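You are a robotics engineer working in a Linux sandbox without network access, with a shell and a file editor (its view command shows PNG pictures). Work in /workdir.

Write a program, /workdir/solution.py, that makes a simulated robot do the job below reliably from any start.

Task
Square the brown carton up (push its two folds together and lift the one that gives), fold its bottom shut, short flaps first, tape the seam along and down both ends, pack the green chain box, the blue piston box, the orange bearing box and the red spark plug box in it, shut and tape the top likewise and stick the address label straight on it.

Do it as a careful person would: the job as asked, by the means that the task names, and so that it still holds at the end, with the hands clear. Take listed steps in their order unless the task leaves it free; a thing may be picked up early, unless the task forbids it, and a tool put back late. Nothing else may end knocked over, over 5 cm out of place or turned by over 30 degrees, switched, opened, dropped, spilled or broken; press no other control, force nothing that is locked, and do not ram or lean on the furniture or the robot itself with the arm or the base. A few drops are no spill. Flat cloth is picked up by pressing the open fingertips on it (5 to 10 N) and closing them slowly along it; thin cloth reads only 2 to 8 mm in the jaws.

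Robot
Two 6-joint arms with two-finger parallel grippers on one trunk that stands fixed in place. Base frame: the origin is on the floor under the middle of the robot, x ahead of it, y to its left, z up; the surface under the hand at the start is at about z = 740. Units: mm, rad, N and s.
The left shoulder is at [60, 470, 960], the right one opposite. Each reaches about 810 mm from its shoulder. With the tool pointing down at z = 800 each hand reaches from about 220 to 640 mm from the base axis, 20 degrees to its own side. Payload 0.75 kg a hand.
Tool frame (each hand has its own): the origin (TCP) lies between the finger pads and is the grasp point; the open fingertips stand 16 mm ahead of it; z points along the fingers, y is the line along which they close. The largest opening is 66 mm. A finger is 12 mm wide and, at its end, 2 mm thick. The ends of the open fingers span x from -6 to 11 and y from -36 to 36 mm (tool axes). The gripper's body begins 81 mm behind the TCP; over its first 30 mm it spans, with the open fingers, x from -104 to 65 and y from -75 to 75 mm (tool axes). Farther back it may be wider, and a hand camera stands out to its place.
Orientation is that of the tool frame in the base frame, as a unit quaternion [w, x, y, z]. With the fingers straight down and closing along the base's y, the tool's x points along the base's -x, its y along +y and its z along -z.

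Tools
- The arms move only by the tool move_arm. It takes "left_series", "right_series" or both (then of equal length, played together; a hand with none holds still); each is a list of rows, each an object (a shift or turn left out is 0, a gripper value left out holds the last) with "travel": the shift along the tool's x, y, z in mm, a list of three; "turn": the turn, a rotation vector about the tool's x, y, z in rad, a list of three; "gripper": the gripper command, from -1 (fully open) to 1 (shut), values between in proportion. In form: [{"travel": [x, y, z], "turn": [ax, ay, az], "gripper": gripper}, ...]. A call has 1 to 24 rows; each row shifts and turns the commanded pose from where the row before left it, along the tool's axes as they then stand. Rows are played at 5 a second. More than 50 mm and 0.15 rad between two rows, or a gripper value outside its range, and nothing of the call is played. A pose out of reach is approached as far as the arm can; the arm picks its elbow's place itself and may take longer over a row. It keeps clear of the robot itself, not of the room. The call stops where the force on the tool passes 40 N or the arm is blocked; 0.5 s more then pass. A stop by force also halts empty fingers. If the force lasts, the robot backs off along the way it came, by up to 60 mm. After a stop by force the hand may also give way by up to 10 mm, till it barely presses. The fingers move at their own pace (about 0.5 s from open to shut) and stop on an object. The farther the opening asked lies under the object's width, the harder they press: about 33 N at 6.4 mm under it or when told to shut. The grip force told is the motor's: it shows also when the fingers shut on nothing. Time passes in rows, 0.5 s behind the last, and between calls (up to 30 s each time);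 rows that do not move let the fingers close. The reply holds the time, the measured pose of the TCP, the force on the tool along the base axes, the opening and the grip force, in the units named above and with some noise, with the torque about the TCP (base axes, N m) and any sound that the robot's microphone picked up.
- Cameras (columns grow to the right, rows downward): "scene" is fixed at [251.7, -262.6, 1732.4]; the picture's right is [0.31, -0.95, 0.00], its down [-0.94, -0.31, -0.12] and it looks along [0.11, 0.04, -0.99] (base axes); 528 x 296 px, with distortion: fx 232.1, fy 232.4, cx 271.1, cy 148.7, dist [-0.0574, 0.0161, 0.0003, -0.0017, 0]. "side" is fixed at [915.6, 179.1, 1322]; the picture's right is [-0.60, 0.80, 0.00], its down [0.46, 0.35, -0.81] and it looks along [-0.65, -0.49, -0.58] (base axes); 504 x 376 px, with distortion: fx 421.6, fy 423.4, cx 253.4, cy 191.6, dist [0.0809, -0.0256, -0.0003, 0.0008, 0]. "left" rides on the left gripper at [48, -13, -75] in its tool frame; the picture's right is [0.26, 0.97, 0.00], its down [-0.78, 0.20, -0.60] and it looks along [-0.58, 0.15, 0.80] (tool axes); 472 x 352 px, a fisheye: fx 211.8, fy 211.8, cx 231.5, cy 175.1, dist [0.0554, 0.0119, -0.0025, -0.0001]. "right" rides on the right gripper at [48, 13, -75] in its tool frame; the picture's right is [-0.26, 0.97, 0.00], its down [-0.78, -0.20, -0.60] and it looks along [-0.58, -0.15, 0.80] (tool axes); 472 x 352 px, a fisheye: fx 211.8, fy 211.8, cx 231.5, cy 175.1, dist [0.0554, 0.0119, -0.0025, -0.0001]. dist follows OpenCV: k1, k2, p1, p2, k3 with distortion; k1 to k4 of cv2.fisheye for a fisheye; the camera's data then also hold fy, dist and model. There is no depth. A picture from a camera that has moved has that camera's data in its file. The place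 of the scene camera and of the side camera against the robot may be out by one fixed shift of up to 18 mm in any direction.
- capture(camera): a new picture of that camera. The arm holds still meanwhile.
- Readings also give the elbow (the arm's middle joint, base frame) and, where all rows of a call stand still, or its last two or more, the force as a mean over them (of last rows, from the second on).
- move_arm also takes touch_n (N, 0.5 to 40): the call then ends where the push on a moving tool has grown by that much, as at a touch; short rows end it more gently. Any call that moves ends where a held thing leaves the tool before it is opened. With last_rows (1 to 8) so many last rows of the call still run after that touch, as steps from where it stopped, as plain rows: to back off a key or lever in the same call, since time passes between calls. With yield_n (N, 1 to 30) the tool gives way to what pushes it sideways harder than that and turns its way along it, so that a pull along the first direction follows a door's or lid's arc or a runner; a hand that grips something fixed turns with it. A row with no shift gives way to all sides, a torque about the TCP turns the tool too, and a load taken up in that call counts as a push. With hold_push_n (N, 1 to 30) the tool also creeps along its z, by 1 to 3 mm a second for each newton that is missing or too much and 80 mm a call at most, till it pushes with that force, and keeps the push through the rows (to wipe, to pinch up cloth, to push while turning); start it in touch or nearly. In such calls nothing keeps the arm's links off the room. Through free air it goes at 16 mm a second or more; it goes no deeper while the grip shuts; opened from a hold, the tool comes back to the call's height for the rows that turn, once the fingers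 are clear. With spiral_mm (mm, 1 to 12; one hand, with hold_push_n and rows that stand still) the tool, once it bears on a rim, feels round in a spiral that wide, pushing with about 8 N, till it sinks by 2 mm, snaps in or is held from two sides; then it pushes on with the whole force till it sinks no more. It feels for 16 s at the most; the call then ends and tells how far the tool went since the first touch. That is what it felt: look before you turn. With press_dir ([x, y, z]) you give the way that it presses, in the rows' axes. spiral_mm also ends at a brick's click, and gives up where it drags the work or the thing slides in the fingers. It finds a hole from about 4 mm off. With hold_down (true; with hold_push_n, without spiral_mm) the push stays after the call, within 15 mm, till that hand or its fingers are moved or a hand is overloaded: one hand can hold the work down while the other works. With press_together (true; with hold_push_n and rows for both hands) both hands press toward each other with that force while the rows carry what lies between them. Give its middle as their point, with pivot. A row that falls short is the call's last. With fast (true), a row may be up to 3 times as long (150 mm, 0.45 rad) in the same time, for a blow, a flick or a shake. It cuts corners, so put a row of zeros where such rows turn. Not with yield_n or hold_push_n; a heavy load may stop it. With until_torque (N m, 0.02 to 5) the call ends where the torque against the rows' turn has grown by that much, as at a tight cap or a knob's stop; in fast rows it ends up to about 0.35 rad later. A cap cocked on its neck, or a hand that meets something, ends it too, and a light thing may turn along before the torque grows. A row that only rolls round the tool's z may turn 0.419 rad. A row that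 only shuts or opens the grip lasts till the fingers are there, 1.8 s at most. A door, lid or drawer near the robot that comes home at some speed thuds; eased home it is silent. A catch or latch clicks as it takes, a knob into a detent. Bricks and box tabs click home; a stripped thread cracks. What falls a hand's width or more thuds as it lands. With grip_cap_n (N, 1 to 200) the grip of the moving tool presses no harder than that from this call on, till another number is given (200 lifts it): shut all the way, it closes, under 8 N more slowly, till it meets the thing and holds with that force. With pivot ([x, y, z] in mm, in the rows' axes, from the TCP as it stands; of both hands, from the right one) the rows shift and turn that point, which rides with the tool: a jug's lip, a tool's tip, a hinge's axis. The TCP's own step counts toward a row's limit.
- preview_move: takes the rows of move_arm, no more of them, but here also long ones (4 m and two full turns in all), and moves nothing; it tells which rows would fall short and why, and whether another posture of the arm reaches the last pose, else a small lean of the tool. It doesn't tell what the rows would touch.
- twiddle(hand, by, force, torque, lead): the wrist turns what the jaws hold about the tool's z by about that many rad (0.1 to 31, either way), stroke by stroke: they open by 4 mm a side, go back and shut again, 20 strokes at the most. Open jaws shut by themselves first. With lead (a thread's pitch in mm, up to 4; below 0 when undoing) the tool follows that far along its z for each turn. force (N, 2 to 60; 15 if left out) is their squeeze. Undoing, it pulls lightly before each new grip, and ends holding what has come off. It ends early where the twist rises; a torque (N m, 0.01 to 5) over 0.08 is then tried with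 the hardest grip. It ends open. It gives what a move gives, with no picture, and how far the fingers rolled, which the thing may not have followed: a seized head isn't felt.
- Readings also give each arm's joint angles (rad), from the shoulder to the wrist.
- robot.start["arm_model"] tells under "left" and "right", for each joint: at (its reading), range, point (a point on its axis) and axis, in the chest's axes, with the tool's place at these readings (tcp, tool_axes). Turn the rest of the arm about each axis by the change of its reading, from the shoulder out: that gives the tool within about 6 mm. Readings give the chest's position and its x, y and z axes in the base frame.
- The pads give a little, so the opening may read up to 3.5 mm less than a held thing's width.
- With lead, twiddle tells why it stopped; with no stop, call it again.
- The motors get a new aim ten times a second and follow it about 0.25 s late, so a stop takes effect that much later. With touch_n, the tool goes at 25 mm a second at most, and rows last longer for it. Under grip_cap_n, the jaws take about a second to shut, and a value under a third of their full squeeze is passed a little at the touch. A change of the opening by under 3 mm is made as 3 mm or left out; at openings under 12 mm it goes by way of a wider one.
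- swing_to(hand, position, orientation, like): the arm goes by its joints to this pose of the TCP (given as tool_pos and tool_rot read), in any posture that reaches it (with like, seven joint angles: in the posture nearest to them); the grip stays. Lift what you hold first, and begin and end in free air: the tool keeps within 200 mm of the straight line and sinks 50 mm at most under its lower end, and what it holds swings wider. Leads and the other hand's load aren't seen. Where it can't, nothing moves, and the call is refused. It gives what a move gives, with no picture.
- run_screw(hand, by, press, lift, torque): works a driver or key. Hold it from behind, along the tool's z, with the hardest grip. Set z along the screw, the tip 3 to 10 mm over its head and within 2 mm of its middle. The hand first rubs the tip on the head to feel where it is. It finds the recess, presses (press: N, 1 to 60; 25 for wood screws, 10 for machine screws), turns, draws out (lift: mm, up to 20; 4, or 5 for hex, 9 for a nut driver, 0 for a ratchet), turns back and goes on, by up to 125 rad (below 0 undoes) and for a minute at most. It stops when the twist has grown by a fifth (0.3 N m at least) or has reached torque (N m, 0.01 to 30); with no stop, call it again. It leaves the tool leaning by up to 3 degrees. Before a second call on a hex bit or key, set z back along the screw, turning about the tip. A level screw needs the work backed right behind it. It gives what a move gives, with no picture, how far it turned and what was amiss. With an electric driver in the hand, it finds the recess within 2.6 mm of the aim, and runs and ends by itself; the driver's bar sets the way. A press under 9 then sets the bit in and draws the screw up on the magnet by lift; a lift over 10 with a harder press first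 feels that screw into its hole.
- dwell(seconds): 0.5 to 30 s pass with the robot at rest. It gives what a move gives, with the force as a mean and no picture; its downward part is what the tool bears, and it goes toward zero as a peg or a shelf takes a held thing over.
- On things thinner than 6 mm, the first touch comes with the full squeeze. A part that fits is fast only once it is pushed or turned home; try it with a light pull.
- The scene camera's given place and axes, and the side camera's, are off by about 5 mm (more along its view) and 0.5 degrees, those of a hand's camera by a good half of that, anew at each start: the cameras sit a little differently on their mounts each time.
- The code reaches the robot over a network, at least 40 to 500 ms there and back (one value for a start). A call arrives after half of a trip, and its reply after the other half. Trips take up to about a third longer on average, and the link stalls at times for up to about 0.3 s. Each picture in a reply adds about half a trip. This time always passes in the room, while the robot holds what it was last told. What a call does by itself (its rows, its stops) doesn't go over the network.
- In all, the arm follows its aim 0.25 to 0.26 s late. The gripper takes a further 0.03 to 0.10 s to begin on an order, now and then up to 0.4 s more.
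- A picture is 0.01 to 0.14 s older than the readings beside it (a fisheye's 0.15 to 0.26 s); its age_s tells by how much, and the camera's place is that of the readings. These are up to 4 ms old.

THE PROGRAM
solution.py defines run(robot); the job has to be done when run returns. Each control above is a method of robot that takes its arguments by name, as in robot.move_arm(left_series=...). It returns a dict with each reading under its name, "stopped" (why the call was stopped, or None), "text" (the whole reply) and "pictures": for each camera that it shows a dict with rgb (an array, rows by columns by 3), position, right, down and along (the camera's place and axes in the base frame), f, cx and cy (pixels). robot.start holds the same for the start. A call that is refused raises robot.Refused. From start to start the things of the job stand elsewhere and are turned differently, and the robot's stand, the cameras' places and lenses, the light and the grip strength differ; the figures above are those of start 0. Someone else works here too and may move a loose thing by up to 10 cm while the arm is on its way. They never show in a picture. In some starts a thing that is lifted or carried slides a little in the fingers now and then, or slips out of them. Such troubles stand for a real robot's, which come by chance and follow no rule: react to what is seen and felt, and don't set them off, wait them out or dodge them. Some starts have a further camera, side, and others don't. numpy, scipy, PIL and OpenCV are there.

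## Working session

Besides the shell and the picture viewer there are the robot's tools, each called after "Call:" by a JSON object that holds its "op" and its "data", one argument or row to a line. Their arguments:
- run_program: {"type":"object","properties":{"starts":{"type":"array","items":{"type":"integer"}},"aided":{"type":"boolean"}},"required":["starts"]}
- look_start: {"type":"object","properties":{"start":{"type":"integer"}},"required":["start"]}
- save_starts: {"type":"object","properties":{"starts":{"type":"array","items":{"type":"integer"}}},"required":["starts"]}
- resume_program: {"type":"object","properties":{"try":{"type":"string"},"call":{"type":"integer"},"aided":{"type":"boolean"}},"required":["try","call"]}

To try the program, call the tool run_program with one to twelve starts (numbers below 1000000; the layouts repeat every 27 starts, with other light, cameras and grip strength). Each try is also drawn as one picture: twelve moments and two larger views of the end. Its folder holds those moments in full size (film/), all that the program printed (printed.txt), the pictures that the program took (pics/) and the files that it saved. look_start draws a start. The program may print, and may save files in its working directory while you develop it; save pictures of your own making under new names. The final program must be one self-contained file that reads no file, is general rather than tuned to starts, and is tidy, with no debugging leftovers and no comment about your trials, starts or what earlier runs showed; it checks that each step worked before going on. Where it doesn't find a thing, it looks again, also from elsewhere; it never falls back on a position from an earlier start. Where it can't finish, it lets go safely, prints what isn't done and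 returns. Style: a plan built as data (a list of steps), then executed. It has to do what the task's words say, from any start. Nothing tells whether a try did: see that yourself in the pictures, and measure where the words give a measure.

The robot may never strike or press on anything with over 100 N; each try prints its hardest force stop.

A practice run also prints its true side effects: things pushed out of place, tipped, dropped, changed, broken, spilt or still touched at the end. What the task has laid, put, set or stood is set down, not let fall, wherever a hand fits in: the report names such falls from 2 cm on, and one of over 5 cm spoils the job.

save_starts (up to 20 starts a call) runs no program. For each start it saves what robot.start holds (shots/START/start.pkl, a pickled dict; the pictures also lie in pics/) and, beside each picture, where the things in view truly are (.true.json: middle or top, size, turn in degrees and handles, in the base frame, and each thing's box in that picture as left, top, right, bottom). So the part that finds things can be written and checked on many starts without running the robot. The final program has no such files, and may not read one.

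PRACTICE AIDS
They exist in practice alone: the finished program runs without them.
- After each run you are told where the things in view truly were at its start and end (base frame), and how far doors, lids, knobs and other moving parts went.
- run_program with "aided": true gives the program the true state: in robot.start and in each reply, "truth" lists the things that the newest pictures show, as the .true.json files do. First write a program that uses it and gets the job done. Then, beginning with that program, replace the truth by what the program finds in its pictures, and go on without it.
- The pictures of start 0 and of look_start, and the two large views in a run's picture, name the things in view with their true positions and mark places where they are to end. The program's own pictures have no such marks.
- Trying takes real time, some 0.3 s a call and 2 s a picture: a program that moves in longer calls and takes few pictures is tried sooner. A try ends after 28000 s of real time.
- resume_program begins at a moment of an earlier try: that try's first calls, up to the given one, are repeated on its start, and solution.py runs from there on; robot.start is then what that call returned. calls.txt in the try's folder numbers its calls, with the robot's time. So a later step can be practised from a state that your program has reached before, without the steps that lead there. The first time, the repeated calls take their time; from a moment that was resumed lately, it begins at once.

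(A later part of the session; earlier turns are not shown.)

```bash
cd /workdir; cat dev/src/1_*.py dev/src/2_*.py
```

```text
"""Makes up a flat carton, packs four boxes in it, tapes it shut and labels it.

Units are mm and N. Angles are in degrees, except joint angles, which are in rad.
A pose is a 4 x 4 matrix in the base frame; a solid is a (pose, half sizes) pair.
"""
import heapq
from collections import namedtuple
from dataclasses import dataclass, field, replace
from itertools import combinations, islice, product

import cv2
import numpy as np
from scipy.optimize import least_squares
from scipy.spatial.transform import Rotation

X, Y, Z = np.eye(3)
NONE = np.zeros(3)
TABLE = 740.0


class Trouble(Exception):
    """Something did not turn out as intended."""


# ---------------------------------------------------------------- geometry

def sin(a):
    return np.sin(np.radians(a))


def cos(a):
    return np.cos(np.radians(a))


def wrap(a, period=360):
    return (a + period / 2) % period - period / 2


def norm(v):
    return np.linalg.norm(v, axis=-1)


def unit(v):
    v = np.asarray(v, float)
    return v / (norm(v)[..., None] + 1e-12)


def cross(a, b):
    return np.array([a[1] * b[2] - a[2] * b[1], a[2] * b[0] - a[0] * b[2], a[0] * b[1] - a[1] * b[0]])


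def heading(a):
    return np.array([cos(a), sin(a), 0.0])


def bearing(v):
    return np.degrees(np.arctan2(v[1], v[0]))


def rx(a):
    c, s = cos(a), sin(a)
    return np.array([[1, 0, 0], [0, c, -s], [0, s, c]])


def ry(a):
    c, s = cos(a), sin(a)
    return np.array([[c, 0, s], [0, 1, 0], [-s, 0, c]])


def rz(a):
    c, s = cos(a), sin(a)
    return np.array([[c, -s, 0], [s, c, 0], [0, 0, 1]])


def rotvec(R):
    return Rotation.from_matrix(R).as_rotvec()


def pose(p=NONE, R=np.eye(3)):
    T = np.eye(4)
    T[:3, :3], T[:3, 3] = R, p
    return T


def nudge(v):
    """The pose of a small shift and a rotation vector."""
    return pose(v[:3], Rotation.from_rotvec(v[3:]).as_matrix())


def inverse(T):
    return pose(-T[:3, :3].T @ T[:3, 3], T[:3, :3].T)


def apply(T, points):
    return np.asarray(points, float) @ T[:3, :3].T + T[:3, 3]


def shift(T, d):
    return pose(T[:3, 3] + d, T[:3, :3])


def about(point, R):
    return pose(point, R) @ pose(-np.asarray(point, float))


def between(A, B, k):
    turn = Rotation.from_rotvec(rotvec(A[:3, :3].T @ B[:3, :3]) * k).as_matrix()
    return pose(A[:3, 3] * (1 - k) + B[:3, 3] * k, A[:3, :3] @ turn)


def apart(A, B):
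    """How far two poses lie apart, in mm and in rad."""
    return norm(A[:3, 3] - B[:3, 3]), np.arccos(np.clip((np.sum(A[:3, :3] * B[:3, :3]) - 1) / 2, -1, 1))


def axes(z, x=None, y=None):
    """The orientation with this z axis, and its x or y axis as near as can be to the one given."""
    z = unit(z)
    x = np.asarray(cross(y, z) if x is None else x, float)
    x = unit(x - z * (x @ z))
    return np.column_stack([x, cross(z, x), z])


def leaning(toward, tilt):
    """Where the fingers point when the hand leans from the vertical toward a level direction."""
    return -toward * sin(tilt) - Z * cos(tilt)


def tip(point, z, x=None, y=None):
    """The tool pose that has the fingertips at a point."""
    R = axes(z, x, y)
    return pose(np.asarray(point, float) - 16 * R[:, 2], R)


def solid(T, low, high):
    low, high = np.array(low, float), np.array(high, float)
    return T @ pose((low + high) / 2), np.abs(high - low) / 2


def gaps(balls, solids):
    """The least distance from each ball (x, y, z, radius) to any of the solids."""
    least = np.full(balls.shape[:-1], 999.0)
    for T, half in solids:
        out = np.abs((balls[..., :3] - T[:3, 3]) @ T[:3, :3]) - half
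        least = np.minimum(least, norm(np.maximum(out, 0)) + np.minimum(out.max(-1), 0))
    return least - balls[..., 3]


def moved(T, balls):
    return np.column_stack([apply(T, balls[:, :3]), balls[:, 3]])


def filling(solids, step=30):
    """Balls that roughly fill the solids."""
    balls = []
    for T, half in solids:
        r = min(max(half.min(), 6), step)
        lines = [np.linspace(r - h, h - r, 2 + int(2 * (h - r) / step)) if h > r + 1 else [0] for h in half]
        balls += [(*apply(T, p), r) for p in product(*lines)]
    return np.array(balls)


# ---------------------------------------------------------------- the arms

LOW = np.array([-3.054, -1.815, 0.035, -3.054, 0.10, -3.054])
HIGH = np.array([3.054, 1.2217, 3.1067, 3.054, 2.199, 3.054])
FLANGE = np.array([[0, 0, 1.0], [0, 1, 0], [-1, 0, 0]])
UPPER_ARM, FOREARM, HAND = np.array([60, 0, 300.0]), 300.0, 200.0
STICKING = np.array([5.0, 11.5, 10.0, 4.0, 2.5, 5.0]) / 1000  # rad by which a moving joint trails
GIVE = np.array([13.0, 4.0, 3.7, 12.0, 4.5, 12.0]) / 1e6  # rad per N mm
OPEN = 66.0

# The hand as balls in the tool frame; a finger's y is counted from its pad.
FINGER = np.array([(x, r, z, r) for z, r, xs in ((12, 3, (-1, 6)), (0, 4, (-3, 9)), (-16, 6, (-4, 12)),
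                                                 (-38, 9, (-5, 16)), (-60, 12, (-6, 20))) for x in xs], float)
PALM = np.array([(x, y, -93, 13) for x in (-17, 17) for y in (-62, -31, 0, 31, 62)]
                + [(46, 0, -82, 19), (-82, 0, -110, 24), (-50, 0, -120, 24),
                   (0, 0, -130, 38), (0, 0, -165, 36), (0, 0, -200, 36)], float)
TIPS = 2 * len(FINGER)

Aim = namedtuple("Aim", "pose push", defaults=[NONE])
Load = namedtuple("Load", "balls weight centre nose", defaults=[np.zeros((0, 4)), 0.0, NONE, NONE])


class Arm:
    """One arm's kinematics and state. Joint angles are true ones: the reading plus the zero error."""

    def __init__(self, name, start):
        self.name = name
        self.side = 1 if name == "right" else -1
        self.shoulder = np.array([60, -470 * self.side, 960.0])
        self.zero = np.zeros(6)
        self.load = Load()
        self.softness, self.lessons = np.array([0.35, 0.7]), [(0.01, 0, 0.0035), (0, 0.01, 0.007)]
        self.read(start)
        self.opening = self.width
        self.mount = inverse(self.told) @ camera_pose(start["pictures"][name])
        self.blind = np.zeros(np.shape(start["pictures"][name]["rgb"])[:2], bool)
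        self.table_tones = NONE
        self.restart()

    def read(self, reply):
        w, *v = reply[self.name + "_tool_rot"]
        self.told = pose(reply[self.name + "_tool_pos"], Rotation.from_quat([*v, w]).as_matrix())
        self.reading = np.delete(np.array(reply[self.name + "_joint angles"], float), 2)
        self.width = reply[self.name + "_grip_width"]

    def restart(self):
        """Takes the measured pose as the commanded one, as the robot does after a stop."""
        self.command, self.order, self.aim = self.told, self.reading, self.reading + self.zero
        self.sense, self.push = np.zeros(6), NONE

    @property
    def goal(self):
        return self.forward(self.aim)

    @property
    def at(self):
        return self.forward(self.reading + self.zero)

    @property
    def miss(self):
        """By how much the tool is off its goal."""
        return self.at[:3, 3] - self.goal[:3, 3]

    def chain(self, q):
        """The tool's pose, and a point on and the direction of each joint's axis."""
        s, a = self.side, np.degrees(q)
        waist = rz(s * a[0])
        elbow = self.shoulder + waist @ ry(a[1]) @ UPPER_ARM
        forearm = waist @ ry(a[1] + a[2] - 90)
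        wrist = elbow + FOREARM * forearm[:, 0]
        rolled = forearm @ rx(s * a[3])
        hand = rolled @ ry(a[4]) @ rx(s * a[5])
        points = [self.shoulder, self.shoulder, elbow, wrist, wrist, wrist]
        directions = [s * Z, waist[:, 1], waist[:, 1], s * forearm[:, 0], rolled[:, 1], s * hand[:, 0]]
        return pose(wrist + HAND * hand[:, 0], hand @ FLANGE), points, directions

    def forward(self, q):
        return self.chain(q)[0]

    def solve(self, T):
        """The joint angles for a tool pose, elbow up and wrist bent down; None if there are none."""
        w = T[:3, 3] - HAND * T[:3, 2] - self.shoulder
        d, upper, s = norm(w), norm(UPPER_ARM), self.side
        if not 120 < d < upper + FOREARM - 2:
            return None
        waist, rise = np.arctan2(w[1], w[0]), np.arcsin(w[2] / d)
        up = rise + np.arccos((upper ** 2 + d * d - FOREARM ** 2) / (2 * upper * d))
        fore = rise - np.arccos((FOREARM ** 2 + d * d - upper ** 2) / (2 * FOREARM * d))
        lift = np.arctan2(UPPER_ARM[2], UPPER_ARM[0]) - up
        M = (rz(np.degrees(waist)) @ ry(-np.degrees(fore))).T @ T[:3, :3] @ FLANGE.T
        q = np.array([s * waist, lift, np.pi / 2 - lift - fore, s * np.arctan2(M[1, 0], -M[2, 0]),
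                      np.arccos(np.clip(M[0, 0], -1, 1)), s * np.arctan2(M[0, 1], M[0, 2])])
        return q if self.slack(q) > 0 else None

    def slack(self, q):
        """How far the joints are from their ends, in rad."""
        return min((q - self.zero - LOW).min(), (HIGH - q + self.zero).min())

    def yielding(self, q, sense, push):
        """By how much the joints fall short of their order at q: by sag, by friction, and under load and push."""
        T, points, directions = self.chain(q)
        R, load = T[:3, :3], self.load
        upper, fore, hand = points[2] - points[1], points[3] - points[2], 100 * R[:, 2] - 12 * R[:, 0]
        weights = [NONE, 44 * upper + 44 * fore + 33 * hand, 30 * (fore + hand), 70 * hand, 56 * hand, 60 * hand]
        force = push + load.weight * Z
        torque = cross(R @ load.nose, push) + cross(R @ load.centre, load.weight * Z)
        sag = [cross(a, w)[2] / 1e6 for a, w in zip(directions, weights)]
        strain = [a @ (cross(T[:3, 3] - p, force) + torque) for p, a in zip(points, directions)]
        return np.array([sag, STICKING * sense, GIVE * strain])

    def order_for(self, q, sense, push):
        """What the soft joints must be told so that they come to rest at q."""
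        return q - self.zero + [*self.softness, 1] @ self.yielding(q, sense, push)

    def learn(self):
        """Fits this arm's sag and friction anew, after a move through free air."""
        sag, friction, strain = self.yielding(self.aim, self.sense, self.push)
        self.lessons += list(zip(sag, friction, self.order - self.reading - strain))[:3]
        table = np.array(self.lessons)
        self.softness = np.linalg.lstsq(table[:, :2], table[:, 2], rcond=None)[0].clip(0, 1.3)

    def balls(self, q, opening=None, load=None):
        """The arm as balls: the fingers first, then the rest of the hand, the links and the load."""
        T, points, _ = self.chain(q)
        finger = FINGER + [0, (self.opening if opening is None else opening) / 2, 0, 0]
        links = [(*(a + (b - a) * k), 30) for a, b, ks in ((points[3], points[2], np.linspace(0.15, 1, 6)),
                                                           (points[2], points[1], (0.2, 0.4, 0.6))) for k in ks]
        hand = np.vstack([finger, finger * [1, -1, 1, 1], PALM])
        return np.vstack([moved(T, hand), links, moved(T, (load or self.load).balls)])


def clearance(a, b):
    """The least distance between two sets of balls."""
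    return (norm(a[:, None, :3] - b[None, :, :3]) - a[:, None, 3] - b[None, :, 3]).min()


def as_aims(way):
    way = way if isinstance(way, list) else [way]
    return [a if isinstance(a, Aim) else Aim(a) for a in way]


def subdivide(ways, step, turn):
    """Cuts the arms' ways, which are of equal length, into equally many short steps."""
    fine = {arm: way[:1] for arm, way in ways.items()}
    for i in range(1, len(next(iter(ways.values())))):
        legs = {arm: way[i - 1:i + 1] for arm, way in ways.items()}
        rows = max(max(*np.divide(apart(a.pose, b.pose), (step, turn)), norm(a.push - b.push) / 4, 1)
                   for a, b in legs.values())
        rows = int(np.ceil(rows - 1e-6))
        for arm, (a, b) in legs.items():
            fine[arm] += [Aim(between(a.pose, b.pose, k), a.push + (b.push - a.push) * k)
                          for k in np.arange(1, rows + 1) / rows]
    return fine


class Rig:
    """Moves the two arms and takes pictures."""

    def __init__(self, robot):
        self.robot = robot
        self.left, self.right = self.arms = Arm("left", robot.start), Arm("right", robot.start)
        self.sounds = []

    def other(self, arm):
        return self.left if arm is self.right else self.right

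    def take(self, reply):
        for arm in self.arms:
            arm.read(reply)
        for line in reply["text"].splitlines():
            if "heard:" in line:
                self.sounds += line.split("heard:")[1].replace(",", " ").split()
        return reply

    def play(self, paths, grips=None, settle=1):
        """Takes the arms through lists of (joint angles, push); grips are openings in mm."""
        grips, tracks = grips or {}, {}
        length = max([len(path) for path in paths.values()], default=0) + settle
        for arm in (a for a in self.arms if a in paths or a in grips):
            path = paths.get(arm) or [(arm.aim, arm.push)]
            q, sense = arm.aim, arm.sense
            tracks[arm] = [(q, sense, arm.push, arm.order, arm.command)]
            for following, push in path + path[-1:] * (length - len(path)):
                q, sense = following, np.clip(sense + (following - q) / 0.002, -1, 1)
                order = arm.order_for(q, sense, push)
                tracks[arm].append((q, sense, push, order, arm.forward(order)))
            arm.opening = grips.get(arm, arm.opening)
        i = 0
        while i < length:
            if any(np.greater(apart(t[i][4], t[i + 1][4]), (48, 0.145)).any() for t in tracks.values()):
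                for arm, track in tracks.items():
                    middle = [(a + b) / 2 for a, b in zip(track[i][:4], track[i + 1][:4])]
                    track.insert(i + 1, (*middle, arm.forward(middle[3])))
                length += 1
            else:
                i += 1
        for first in range(0, length, 24):
            self.send({arm: track[first:first + 25] for arm, track in tracks.items()}, grips)

    def send(self, tracks, grips):
        series = {}
        for arm, track in tracks.items():
            grip = {"gripper": float(1 - 2 * grips[arm] / OPEN)} if arm in grips else {}
            steps = [inverse(a[4]) @ b[4] for a, b in zip(track, track[1:])]
            series[arm.name + "_series"] = [
                {"travel": d[:3, 3].tolist(), "turn": rotvec(d[:3, :3]).tolist(), **grip} for d in steps]
        reply = self.take(self.robot.move_arm(**series))
        for arm, track in tracks.items():
            arm.aim, arm.sense, arm.push, arm.order, arm.command = track[-1]
        if reply["stopped"] or "out of reach" in reply["text"]:
            for arm in tracks:
                arm.restart()
            raise Trouble("a move ended early (%s)" % (reply["stopped"] or "out of reach"))

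    def move(self, ways, grips=None, step=12, turn=0.11, settle=1):
        """Takes the tools along straight lines through poses, or through aims that also push."""
        ways = {arm: [Aim(arm.goal, arm.push)] + as_aims(way) for arm, way in ways.items()}
        paths = {arm: [(arm.solve(a.pose), a.push) for a in way[1:]]
                 for arm, way in subdivide(ways, step, turn).items()}
        for arm, path in paths.items():
            qs = [arm.aim] + [q for q, _ in path]
            if any(q is None for q in qs) or np.abs(np.diff(qs, axis=0)).max() > 1:
                raise Trouble("the %s arm cannot follow its way" % arm.name)
        self.play(paths, grips, settle)

    def grip(self, grips):
        self.play({}, grips, settle=2)
        for arm in grips:
            arm.opening = arm.width

    def slide(self, offsets, **manner):
        """Shifts the tools and ends their push."""
        self.move({arm: shift(arm.goal, offset) for arm, offset in offsets.items()}, **manner)

    def look(self, arm):
        return View(self.robot.capture(camera=arm.name)["pictures"][arm.name], arm, self.other(arm))
```

```bash
cd /workdir; cat dev/src/3_*.py dev/src/4_*.py dev/src/5_*.py
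```

```text
# ---------------------------------------------------------------- pictures

def camera_pose(picture):
    R = np.column_stack([picture["right"], picture["down"], picture["along"]])
    return pose(picture["position"], Rotation.from_matrix(R).as_matrix())


def sample(image, pixels):
    """The image's values at any array of pixel places; zero outside it."""
    flat = np.asarray(pixels, np.float32).reshape(-1, 2)
    padded = np.pad(flat, ((0, -len(flat) % 512), (0, 0))).reshape(-1, 512, 2)
    values = cv2.remap(image, padded, None, cv2.INTER_LINEAR).reshape(padded.shape[0] * 512, -1)
    return values[:len(flat)].reshape(pixels.shape[:-1] + image.shape[2:])


def disc(radius):
    return cv2.getStructuringElement(cv2.MORPH_ELLIPSE, (2 * radius + 1, 2 * radius + 1))


def ramp(value, zero, one):
    return np.clip((value - zero) / (one - zero), 0, 1)


def level_grid(x, y, z, step):
    """The points of a level plane, x along the rows and y along the columns."""
    xs, ys = np.arange(*x, step), np.arange(*y, step)
    return np.stack(np.broadcast_arrays(xs[:, None], ys[None, :], float(z)), -1)


# What a pixel looks like, from the logs of its red and blue shares and its brightness against the table's.
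LOOKS = {
    "foreign": lambda r, b, v: ramp(np.hypot(r, b), 0.05, 0.25),
    "green": lambda r, b, v: ramp(r, -0.24, -0.4) * ramp(b, 0.33, 0.24),
    "blue": lambda r, b, v: ramp(r, -0.26, -0.4) * ramp(b, 0.34, 0.46),
    "orange": lambda r, b, v: ramp(b, -0.04, -0.2),
    "red": lambda r, b, v: ramp(r, 0.1, 0.6) * ramp(b, -0.05, 0.08),
    "white": lambda r, b, v: ramp(np.hypot(r + 0.21, b - 0.3), 0.2, 0.1) * ramp(v, -0.2, 0.4),
    "grey": lambda r, b, v: ramp(np.hypot(r + 0.23, b - 0.35), 0.22, 0.12) * ramp(v, 0.15, -0.15),
    "ink": lambda r, b, v: ramp(cv2.morphologyEx(v, cv2.MORPH_BLACKHAT, disc(5)), 0.08, 0.5)
    * ramp(cv2.dilate(np.hypot(r, b), disc(4)), 0.3, 0.18),
    "shade": lambda r, b, v: 3 * np.dstack([r, b, v]),
}


class View:
    """A picture from a hand's fisheye camera. Its pose follows the arm's calibration."""

    def __init__(self, picture, arm, other):
        self.arm, self.reading = arm, arm.reading
        self.focal = np.array([picture["f"], picture["fy"]])
        self.centre = np.array([picture["cx"], picture["cy"]])
        self.lens = np.array(picture["dist"])
        logs = np.log(cv2.GaussianBlur(np.asarray(picture["rgb"], np.float32), (0, 0), 0.7) + 8)
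        self.tones = np.dstack([logs[..., 0] - logs[..., 1], logs[..., 2] - logs[..., 1], logs.mean(2)])
        self.hiding = other.balls(other.reading + other.zero)
        self.known = {}
        self.update()

    def update(self):
        """Works out the camera's pose, and which pixels show the room rather than the robot."""
        self.pose = self.arm.forward(self.reading + self.arm.zero) @ self.arm.mount
        self.eye = self.pose[:3, 3]
        free = np.pad(~self.arm.blind[3:-3, 3:-3], 3).astype(np.uint8)
        for ball in self.hiding:
            radius = (ball[3] + 6) / norm(ball[:3] - self.eye) * self.focal[0]
            cv2.circle(free, tuple(int(c) for c in self.project(ball[:3]).clip(-999, 999)), int(radius), 0, -1)
        self.free = free * np.uint8(255)

    def looks(self, kind):
            channels = [np.ascontiguousarray(c) for c in np.moveaxis(self.tones - self.arm.table_tones, 2, 0)]
            self.known[kind] = LOOKS[kind](*channels).astype(np.float32)
        return self.known[kind]

    def shows(self, pixels):
        return sample(self.free, pixels) == 255

    def project(self, points):
        Q = (points - self.eye) @ self.pose[:3, :3]
        r = np.hypot(Q[..., 0], Q[..., 1]) + 1e-9
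        angle = np.minimum(np.arctan2(r, Q[..., 2]), 1.9)
        return Q[..., :2] * (angle * self.stretch(angle) / r)[..., None] * self.focal + self.centre

    def stretch(self, angle):
        k, a = self.lens, angle * angle
        return 1 + a * (k[0] + a * (k[1] + a * (k[2] + a * k[3])))

    def rays(self, pixels):
        """The directions of pixels, in the camera's frame."""
        m = (pixels - self.centre) / self.focal
        angle = r = norm(m) + 1e-9
        for _ in range(12):
            angle = r / self.stretch(angle)
        return np.concatenate([m * (np.sin(angle) / r)[..., None], np.cos(angle)[..., None]], -1)


def learn_camera(arm, views):
    """Learns which pixels the open hand covers, and the table's colour as this camera gives it."""
    views = [view for view in views if view.arm is arm]
    dark = [(view.tones[..., 2] < 4.55) & (norm(view.tones[..., :2]) < 0.25) for view in views]
    hand = cv2.morphologyEx(np.all(dark, 0).astype(np.uint8), cv2.MORPH_CLOSE, disc(4))
    arm.blind = cv2.dilate(cv2.morphologyEx(hand, cv2.MORPH_OPEN, disc(1)), disc(3)) > 0
    tones = []
    for view in views:
        view.update()
        pixels = view.project(level_grid((370, 560), (-600, 300), TABLE, 8))
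        tones.append(sample(view.tones, pixels)[view.shows(pixels)])
    arm.table_tones = np.median(np.vstack(tones), 0)


def from_above(views, kinds, grid):
    """How much each point of a grid looks like each kind; near views count most, unseen points not at all."""
    totals, weights = dict.fromkeys(kinds, 0), 0.01
    for view in views:
        pixels = view.project(grid)
        weight = view.shows(pixels) * (300 / norm(grid - view.eye)) ** 5
        weights = weights + weight
        for kind in totals:
            totals[kind] = totals[kind] + weight * sample(view.looks(kind), pixels)
    return {kind: (total / weights).astype(np.float32) for kind, total in totals.items()}


def spot(views, zones, height, x, y, turns, step=2.5, taken=()):
    """Where on the table a pattern fits best, and how well. A zone is (kind, weight, x range, y range)."""
    size = int(max(np.hypot(np.abs(xs).max(), np.abs(ys).max()) for _, _, xs, ys in zones) / step) + 1
    border = np.array([-size, size]) * step
    grid = level_grid(x + border, y + border, TABLE + height, step)
    maps = from_above(views, [zone[0] for zone in zones], grid)
    grid = grid[size:-size, size:-size]
    barred = gaps(np.dstack([grid, np.zeros(grid.shape[:2])]), taken) < 5
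    offsets = level_grid(border + [0, step / 2], border + [0, step / 2], 0, step)
    best = -np.inf, None
    for turn in turns:
        local, kernels = offsets @ rz(turn), dict.fromkeys(maps, 0)
        for kind, weight, *ranges in zones:
            inside = np.prod([ramp(np.minimum(local[..., i] - low, high - local[..., i]), -step / 2, step / 2)
                              for i, (low, high) in enumerate(ranges)], 0)
            kernels[kind] = kernels[kind] + weight * inside / inside.sum()
        score = sum(cv2.filter2D(maps[kind], -1, kernel.astype(np.float32)) for kind, kernel in kernels.items())
        score = score[size:-size, size:-size] - 9 * barred
        if score.max() > best[0]:
            best = score.max(), pose(grid.reshape(-1, 3)[score.argmax()] - height * Z, rz(turn))
    return best


def edges(solids, step=6):
    """Points along the edges of the solids, and the edges' directions. Card has no thickness here."""
    points, directions = [], []
    for T, half in solids:
        half = np.where(half < 2.5, 0, half)
        for axis in np.flatnonzero(half):
            along, count = np.eye(3)[axis], int(2 * half[axis] / step) + 1
            line = np.outer(np.linspace(-1, 1, count + 2)[1:-1] * half[axis], along)
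            for corner in {tuple(half * signs * (1 - along) + 0.0) for signs in product((-1, 1), repeat=3)}:
                points.append(apply(T, line + corner))
                directions.append(np.tile(T[:3, axis], (count, 1)))
    points, directions = np.vstack(points), np.vstack(directions)
    first = np.unique(np.round(points / 3), axis=0, return_index=True)[1]
    return points[first], directions[first]


def hidden(points, eye, solids):
    """Which points cannot be seen from the eye for the solids."""
    covered = np.zeros(len(points), bool)
    for T, half in solids:
        half, start = np.maximum(half - 2, 0.01), apply(inverse(T), points)
        way = unit(apply(inverse(T), eye) - start) + 1e-9
        a, b = (-half - start) / way, (half - start) / way
        covered |= np.minimum(np.maximum(a, b).min(1), norm(points - eye)) > np.maximum(np.minimum(a, b).max(1), 4)
    return covered


class Outline:
    """The edges of something as the views should show them, to be tried at small shifts and turns."""

    def __init__(self, views, kind, lines, solids):
        self.kind, self.parts = kind, []
        points, directions = lines
        self.middle = points.mean(0)
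        for view in views:
            pixels = view.project(points)
            seen = ~hidden(points, view.eye, solids) & view.shows(pixels)
            if seen.any():
                along = view.project(points[seen] + directions[seen]) - pixels[seen]
                self.parts.append((view, points[seen], unit(along)[:, ::-1] * [-1, 1], norm(along)))
        self.length = sum(part[3].sum() for part in self.parts)

    def placing(self, x, y, turn):
        return shift(about(self.middle, rz(turn)), (x, y, 0))

    def contrast(self, placings, blur):
        """The mean contrast across the edges, from 0 to 1, for each of the placings."""
        total, placings = np.zeros(len(placings)), np.array(placings)
        for view, points, across, weights in self.parts:
            pixels = view.project(points @ placings[:, :3, :3].transpose(0, 2, 1) + placings[:, None, :3, 3])
            image = cv2.GaussianBlur(view.looks(self.kind), (0, 0), 0.6 * blur)
            step = sample(image, pixels + blur * across) - sample(image, pixels - blur * across)
            step = norm(step) if step.ndim == 3 else np.abs(step)
            total += (step / (step + 0.3) * view.shows(pixels)) @ weights
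        return total / (self.length + 1)

    def fit(self, spread, placing=None):
        """The placing, within a spread of its three figures, that lays the edges best on the pictures."""
        best, spread, placing = np.zeros(3), np.array(spread, float), placing or self.placing
        pattern = np.array(list(product(np.linspace(-1, 1, 7), repeat=3)))
        while spread[0] > 1:
            trials = best + pattern * spread
            best = trials[self.contrast([placing(*t) for t in trials], np.clip(spread[0] / 4, 1, 3)).argmax()]
            spread *= 0.45
        return placing(*best), self.contrast([placing(*best)], 1.2)[0]


# ---------------------------------------------------------------- calibration

SPREAD = np.r_[np.radians([1.0, 0.8, 1.0, 2.5, 1.8, 2.5]), [2] * 3, [0.005] * 3]


def landmarks(view):
    """Striking spots of a view as seen from above: their places on the table, rays and descriptors."""
    grid = level_grid((150, 850), (-700, 560), TABLE + 12, 1.5)
    pixels = view.project(grid)
    usable = view.shows(pixels) & (norm(grid - view.eye) < 560)
    grey = cv2.GaussianBlur(sample(view.tones, pixels)[..., 2], (0, 0), 0.5)
    grey = np.clip(grey * 110 - 360, 0, 255).astype(np.uint8)
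    sift = cv2.SIFT_create(contrastThreshold=0.012, edgeThreshold=8)
    found = sift.detect(grey, cv2.erode(usable.astype(np.uint8), disc(4)))
    upright = {k.pt: cv2.KeyPoint(*k.pt, k.size, 0, k.response, k.octave) for k in found if k.size < 24}
    if len(upright) < 3:
        return None
    spots, descriptors = sift.compute(grey, list(upright.values()))
    places = sample(grid.astype(np.float32), np.array([k.pt for k in spots]))
    return places, view.rays(view.project(places)), descriptors


class Calibration:
    """Finds the joints' zero errors and the cameras' mounts that make the rays to the same spots meet."""

    def __init__(self, arms, views):
        self.arms, self.views, self.mounts = arms, views, [arm.mount for arm in arms]
        self.errors = np.zeros(2 * len(SPREAD))
        marks, pairs = [landmarks(view) for view in views], []
        for i, j in combinations([i for i, mark in enumerate(marks) if mark], 2):
            (p, a, d), (q, b, e) = marks[i], marks[j]
            unlike = np.sqrt(np.maximum((d * d).sum(1)[:, None] + (e * e).sum(1) - 2 * d @ e.T, 0))
            unlike[norm(p[:, None] - q) > 90] = 500
            pairs += [(i, a[m], j, b[n]) for m, n in enumerate(unlike.argmin(1))
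                      if unlike[m, n] < min(0.75 * np.partition(unlike[m], 1)[1], 300) and unlike[:, n].argmin() == m]
        if len(pairs) < 60:
            raise Trouble("the pictures of the table have too little in common")
        self.pairs = [np.array(column) for column in zip(*pairs)]

    def meet(self, errors):
        """For each pair of rays: by how much they miss each other, where they meet, and their parallax."""
        for arm, mount, part in zip(self.arms, self.mounts, np.split(errors, 2)):
            arm.zero, arm.mount = (part * SPREAD)[:6], mount @ nudge((part * SPREAD)[6:])
        poses = np.array([view.arm.forward(view.reading + view.arm.zero) @ view.arm.mount for view in self.views])
        slopes, feet = [], []
        for numbers, rays in (self.pairs[:2], self.pairs[2:]):
            way = np.einsum("nab,nb->na", poses[numbers, :3, :3], rays)
            slopes.append(way / way[:, 2:])
            feet.append(poses[numbers, :3, 3] + slopes[-1] * (TABLE - poses[numbers, 2:3, 3]))
        parallax, gap = slopes[0] - slopes[1], feet[1] - feet[0]
        rise = (gap * parallax).sum(1) / ((parallax ** 2).sum(1) + 1e-4)
        return np.cross(unit(parallax), gap)[:, 2], feet[0] + slopes[0] * rise[:, None], norm(parallax)

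    def refine(self, scales, tops=()):
        """Spots that lie on one of the tops, which are solids, must also come out at its height."""
        for scale in scales:
            miss, points, lever = self.meet(self.errors)
            level, trust = np.full(len(miss), TABLE + 15), np.full(len(miss), scale / 60)
            for T, half in tops:
                on = (np.abs(apply(inverse(T), points) - half * Z) < [half[0], half[1], 6 * scale]).all(1)
                level[on], trust[on] = T[2, 3] + half[2], 0.7
            astray = (points[:, 2] - points[:, 2].clip(TABLE, TABLE + 80)) * lever
            weight = 1 / (1 + (miss ** 2 + astray ** 2) / (2 * scale) ** 2) / scale

            def residuals(errors):
                miss, points, lever = self.meet(errors)
                return np.r_[miss * weight, (points[:, 2] - level) * lever * weight * trust, errors]
            self.errors = least_squares(residuals, self.errors, max_nfev=6).x
        miss = self.meet(self.errors)[0]
        for view in self.views:
            view.update()
        if np.mean(np.abs(miss) < 3) < 0.45:
            raise Trouble("the pictures of the table do not agree")


# ---------------------------------------------------------------- the things on the table

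ANYWHERE = (190, 700), (-660, 380)


@dataclass(eq=False)
class Thing:
    """A rigid thing. Its frame lies on what it stands on; parts are pairs of opposite corners."""
    name: str
    parts: list
    zones: list
    height: float
    turns: np.ndarray
    least: float
    edged: str = None
    haunt: tuple = ANYWHERE
    period: int = 0
    pose: np.ndarray = None

    def solids(self, T=None):
        return [solid(self.pose if T is None else T, *part) for part in self.parts]

    def lines(self, T):
        return edges(self.solids(T)[:1], 4)

    def find(self, views, reach=None, taken=()):
        """Looks for the thing, within reach of its last place if that is given; tells whether the views show it."""
        area = [(c - reach, c + reach) for c in self.place[:2]] if reach else self.haunt
        score, T = spot(views, self.zones, self.height, *area, self.turns, taken=taken)
        self.score=score
        if score < self.least:
            return False
        if self.edged:
            guesses = [T, self.pose] if reach else [T]
            fits = [Outline(views, self.edged, self.lines(G), self.solids(G) + list(taken)).fit((12, 12, 8))
                    for G in guesses]
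            T = max([(contrast, placing @ G) for (placing, contrast), G in zip(fits, guesses)], key=lambda f: f[0])[1]
        if reach and self.period:
            T = T @ pose(R=rz(self.period * round((self.turn - bearing(T[:3, 0])) / self.period)))
        self.pose = T
        return True

    @property
    def place(self):
        return self.pose[:3, 3]

    @property
    def turn(self):
        return bearing(self.pose[:3, 0])


def rim(kind, weight, x, y, gap, width):
    """Four zones round a rectangle with half sizes x and y."""
    near, far = np.array([x, y]) + gap, np.array([x, y]) + gap + width
    return [(kind, weight / 4, (near[0], far[0]), (-y, y)), (kind, weight / 4, (-far[0], -near[0]), (-y, y)),
            (kind, weight / 4, (-x, x), (near[1], far[1])), (kind, weight / 4, (-x, x), (-far[1], -near[1]))]


def small_box(name, length, width, height):
    x, y, colour = length / 2, width / 2, name.split()[0]
    zones = [(colour, 1.5, (-x, x), (-y, y)), ("foreign", 1, (-x, x), (-y, y)), ("grey", -1, (-x, x), (-y, y)),
             *rim(colour, -2, x, y, 6, 12), *rim("foreign", -1, x, y, 1, 10)]
    period = 90 if length == width else 180
    return Thing(name, [((-x, -y, 0), (x, y, height))], zones, height, np.arange(0, period, 6), 0.6, "foreign",
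                 ((190, 700), (-300, 400)), period)


class Gun(Thing):
    """The tape gun on its side: x runs from the handle to the roller."""

    def lines(self, T):
        angles = np.arange(0, 360, 8)
        hub = apply(T, [(35.3, 8.5, 58) + 32 * heading(a) for a in angles])
        points, directions = edges(self.solids(T)[:1], 4)
        return np.vstack([points, hub]), np.vstack([directions, [heading(a + 90) @ T[:3, :3].T for a in angles]])


def tape_gun():
    parts = [((-153, -28, 14), (-34, -8, 44)), ((-14, -41, 0), (85, 58, 58)), ((85, -62, 2), (153, -15, 56))]
    zones = [("red", 1, (-150, -38), (-28, -8)), ("red", -0.5, (-150, -45), (-48, -36)),
             ("red", -0.5, (-150, -45), (0, 12)), ("red", 1, (10, 60), (-16, 33)),
             ("orange", 0.3, (72, 88), (-12, 28)), ("orange", 0.3, (15, 55), (46, 60))]
    return Gun("tape gun", parts, zones, 52, np.arange(-60, 61, 4), 1.1, "red")


def address_label():
    """The label on its feeder: x runs from the overhanging end to the far end."""
    parts = [((-57, -38, 74.9), (57, 38, 75.1)), ((-33, -60, 0), (85, 60, 74))]
    zones = [("white", 1, (-57, 57), (-38, 38)), ("white", -0.5, (-80, -60), (-38, 38)),
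             ("grey", 0.35, (-28, 80), (42, 58)), ("grey", 0.35, (-28, 80), (-58, -42)),
             ("grey", 0.3, (61, 82), (-40, 40))]
    return Thing("address label", parts, zones, 75, np.arange(-60, 61, 4), 0.9, "white")


def flat_carton():
    """x runs from the fold that stays down to the one that gives; the bottom flaps are on the -y side."""
    zones = [("ink", 0.5, (37, 43), (52, 118)), ("ink", 0.5, (37, 43), (-118, -52)),
             ("ink", 0.15, (-95, 235), (47, 53)), ("ink", 0.15, (-95, 235), (-53, -47)),
             ("ink", 1, (62, 218), (-18, 0)), ("ink", -1, (-90, 28), (-40, 40)),
             ("ink", -0.5, (52, 230), (60, 112)), ("ink", -0.5, (52, 230), (-112, -60)),
             ("foreign", -0.5, (-95, 235), (-115, 115))]
    parts = [((-100, -120, 0), (240, 120, 11))]
    return Thing("flat carton", parts, zones, 11, np.arange(-180, 180, 3), 0.25, "shade")


class Poster(Thing):
    """The leaflet that leans back behind the work place; its frame is at its foot."""

    def solids(self, T=None):
        return [solid(self.pose @ pose(R=ry(18)), (0, -212, 0), (100, 212, 290))]


def poster():
    zones = [("white", 1, (0, 25), (-205, 205)), ("white", -1, (-25, 0), (-205, 205)),
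             ("white", -0.3, (0, 20), (220, 260)), ("white", -0.3, (0, 20), (-260, -220))]
    return Poster("leaflet", [], zones, 4, np.arange(-24, 25, 3), 0.25, haunt=((520, 800), (-350, 100)))


def table_edge(views):
    grid = level_grid((150, 460), (-560, 240), TABLE, 3)
    foreign = np.median(from_above(views, ["foreign"], grid)["foreign"], 1)
    return grid[np.argmax(np.cumsum(foreign - 0.5)), 0, 0]


def table_spots(views, edge):
    """Places where a box may be put down, if nothing of the job lies there; trays stand to the left."""
    grid = level_grid((max(edge + 40, 230), 620), (-340, 360), TABLE, 5)
    foreign = cv2.blur(from_above(views, ["foreign"], grid)["foreign"], (23, 23))
    return grid[::4, ::4][((grid[..., 1] < 190) | (foreign < 0.12))[::4, ::4]]


BOXES = {"green chain box": (90, 50, 22), "blue piston box": (54, 54, 42),
         "orange bearing box": (46, 46, 20), "red spark plug box": (85, 24, 24)}


# ---------------------------------------------------------------- the carton

LONG, SHORT, WALL, FLAP = 203.0, 144.0, 101.0, 70.0
ON_FLAPS, ON_BOTTOM = 168.0, 100.0  # height of the upper hinges while it stands on its top flaps, or upright


@dataclass(frozen=True, eq=False)
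class Carton:
    """The opened carton. Its frame lies under its middle, x along the long walls; flap angles count inward."""
    pose: np.ndarray
    shear: float = 90.0
    rim: float = ON_FLAPS
    short: float = 0.0
    long: float = 0.0

    def hinges(self):
        """The frames of the upper hinges of the -y, +x, +y and -x walls, each with y pointing inward."""
        across = heading(self.shear) * SHORT / 2
        walls = [(-across, 0, 4), (X * LONG / 2, self.shear, 0),
                 (across, 180, 4), (-X * LONG / 2, 180 + self.shear, 0)]
        return [self.pose @ pose(middle + (self.rim + rise) * Z, rz(turn)) for middle, turn, rise in walls]

    def solids(self):
        parts = []
        for hinge, half, angle in zip(self.hinges(), [LONG / 2, SHORT / 2] * 2, [self.long, self.short] * 2):
            parts += [solid(hinge, (-half, -1.5, -self.rim), (half, 1.5, 0)),
                      solid(hinge @ pose(R=rx(-angle)), (3 - half, -1.5, 0), (half - 3, 1.5, FLAP))]
        return parts

    def point(self, x, y, z):
        """A point given in the carton's axes, its height counted from the rim."""
        return apply(self.pose, (x, y, self.rim + z))

    @property
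    def along(self):
        return self.pose[:3, 0]

    @property
    def across(self):
        return self.pose[:3, 1]

    def varied(self, **values):
        """The carton in each combination of these figures."""
        return [replace(self, **dict(zip(values, row))) for row in product(*values.values())]


def on_table(x, y, turn):
    return pose((x, y, TABLE), rz(turn))


def lying(flat, shear):
    """The carton on its side, opened from the flat one's pose to this angle."""
    middle = (SHORT / 2 * cos(shear), FLAP + WALL / 2, 2 + SHORT / 2 * sin(shear))
    return Carton(flat @ pose(middle, rx(90)), shear)


def likeliest(views, cartons, reach, turn):
    """Of these cartons, each shifted and turned a little, the one whose edges the views show best."""
    fits = []
    for carton in cartons:
        outline = Outline(views, "shade", edges(carton.solids(), 8), carton.solids())
        placing, contrast = outline.fit((reach, reach, turn))
        fits.append((replace(carton, pose=placing @ carton.pose), contrast))
    return max(fits, key=lambda fit: fit[1])
```

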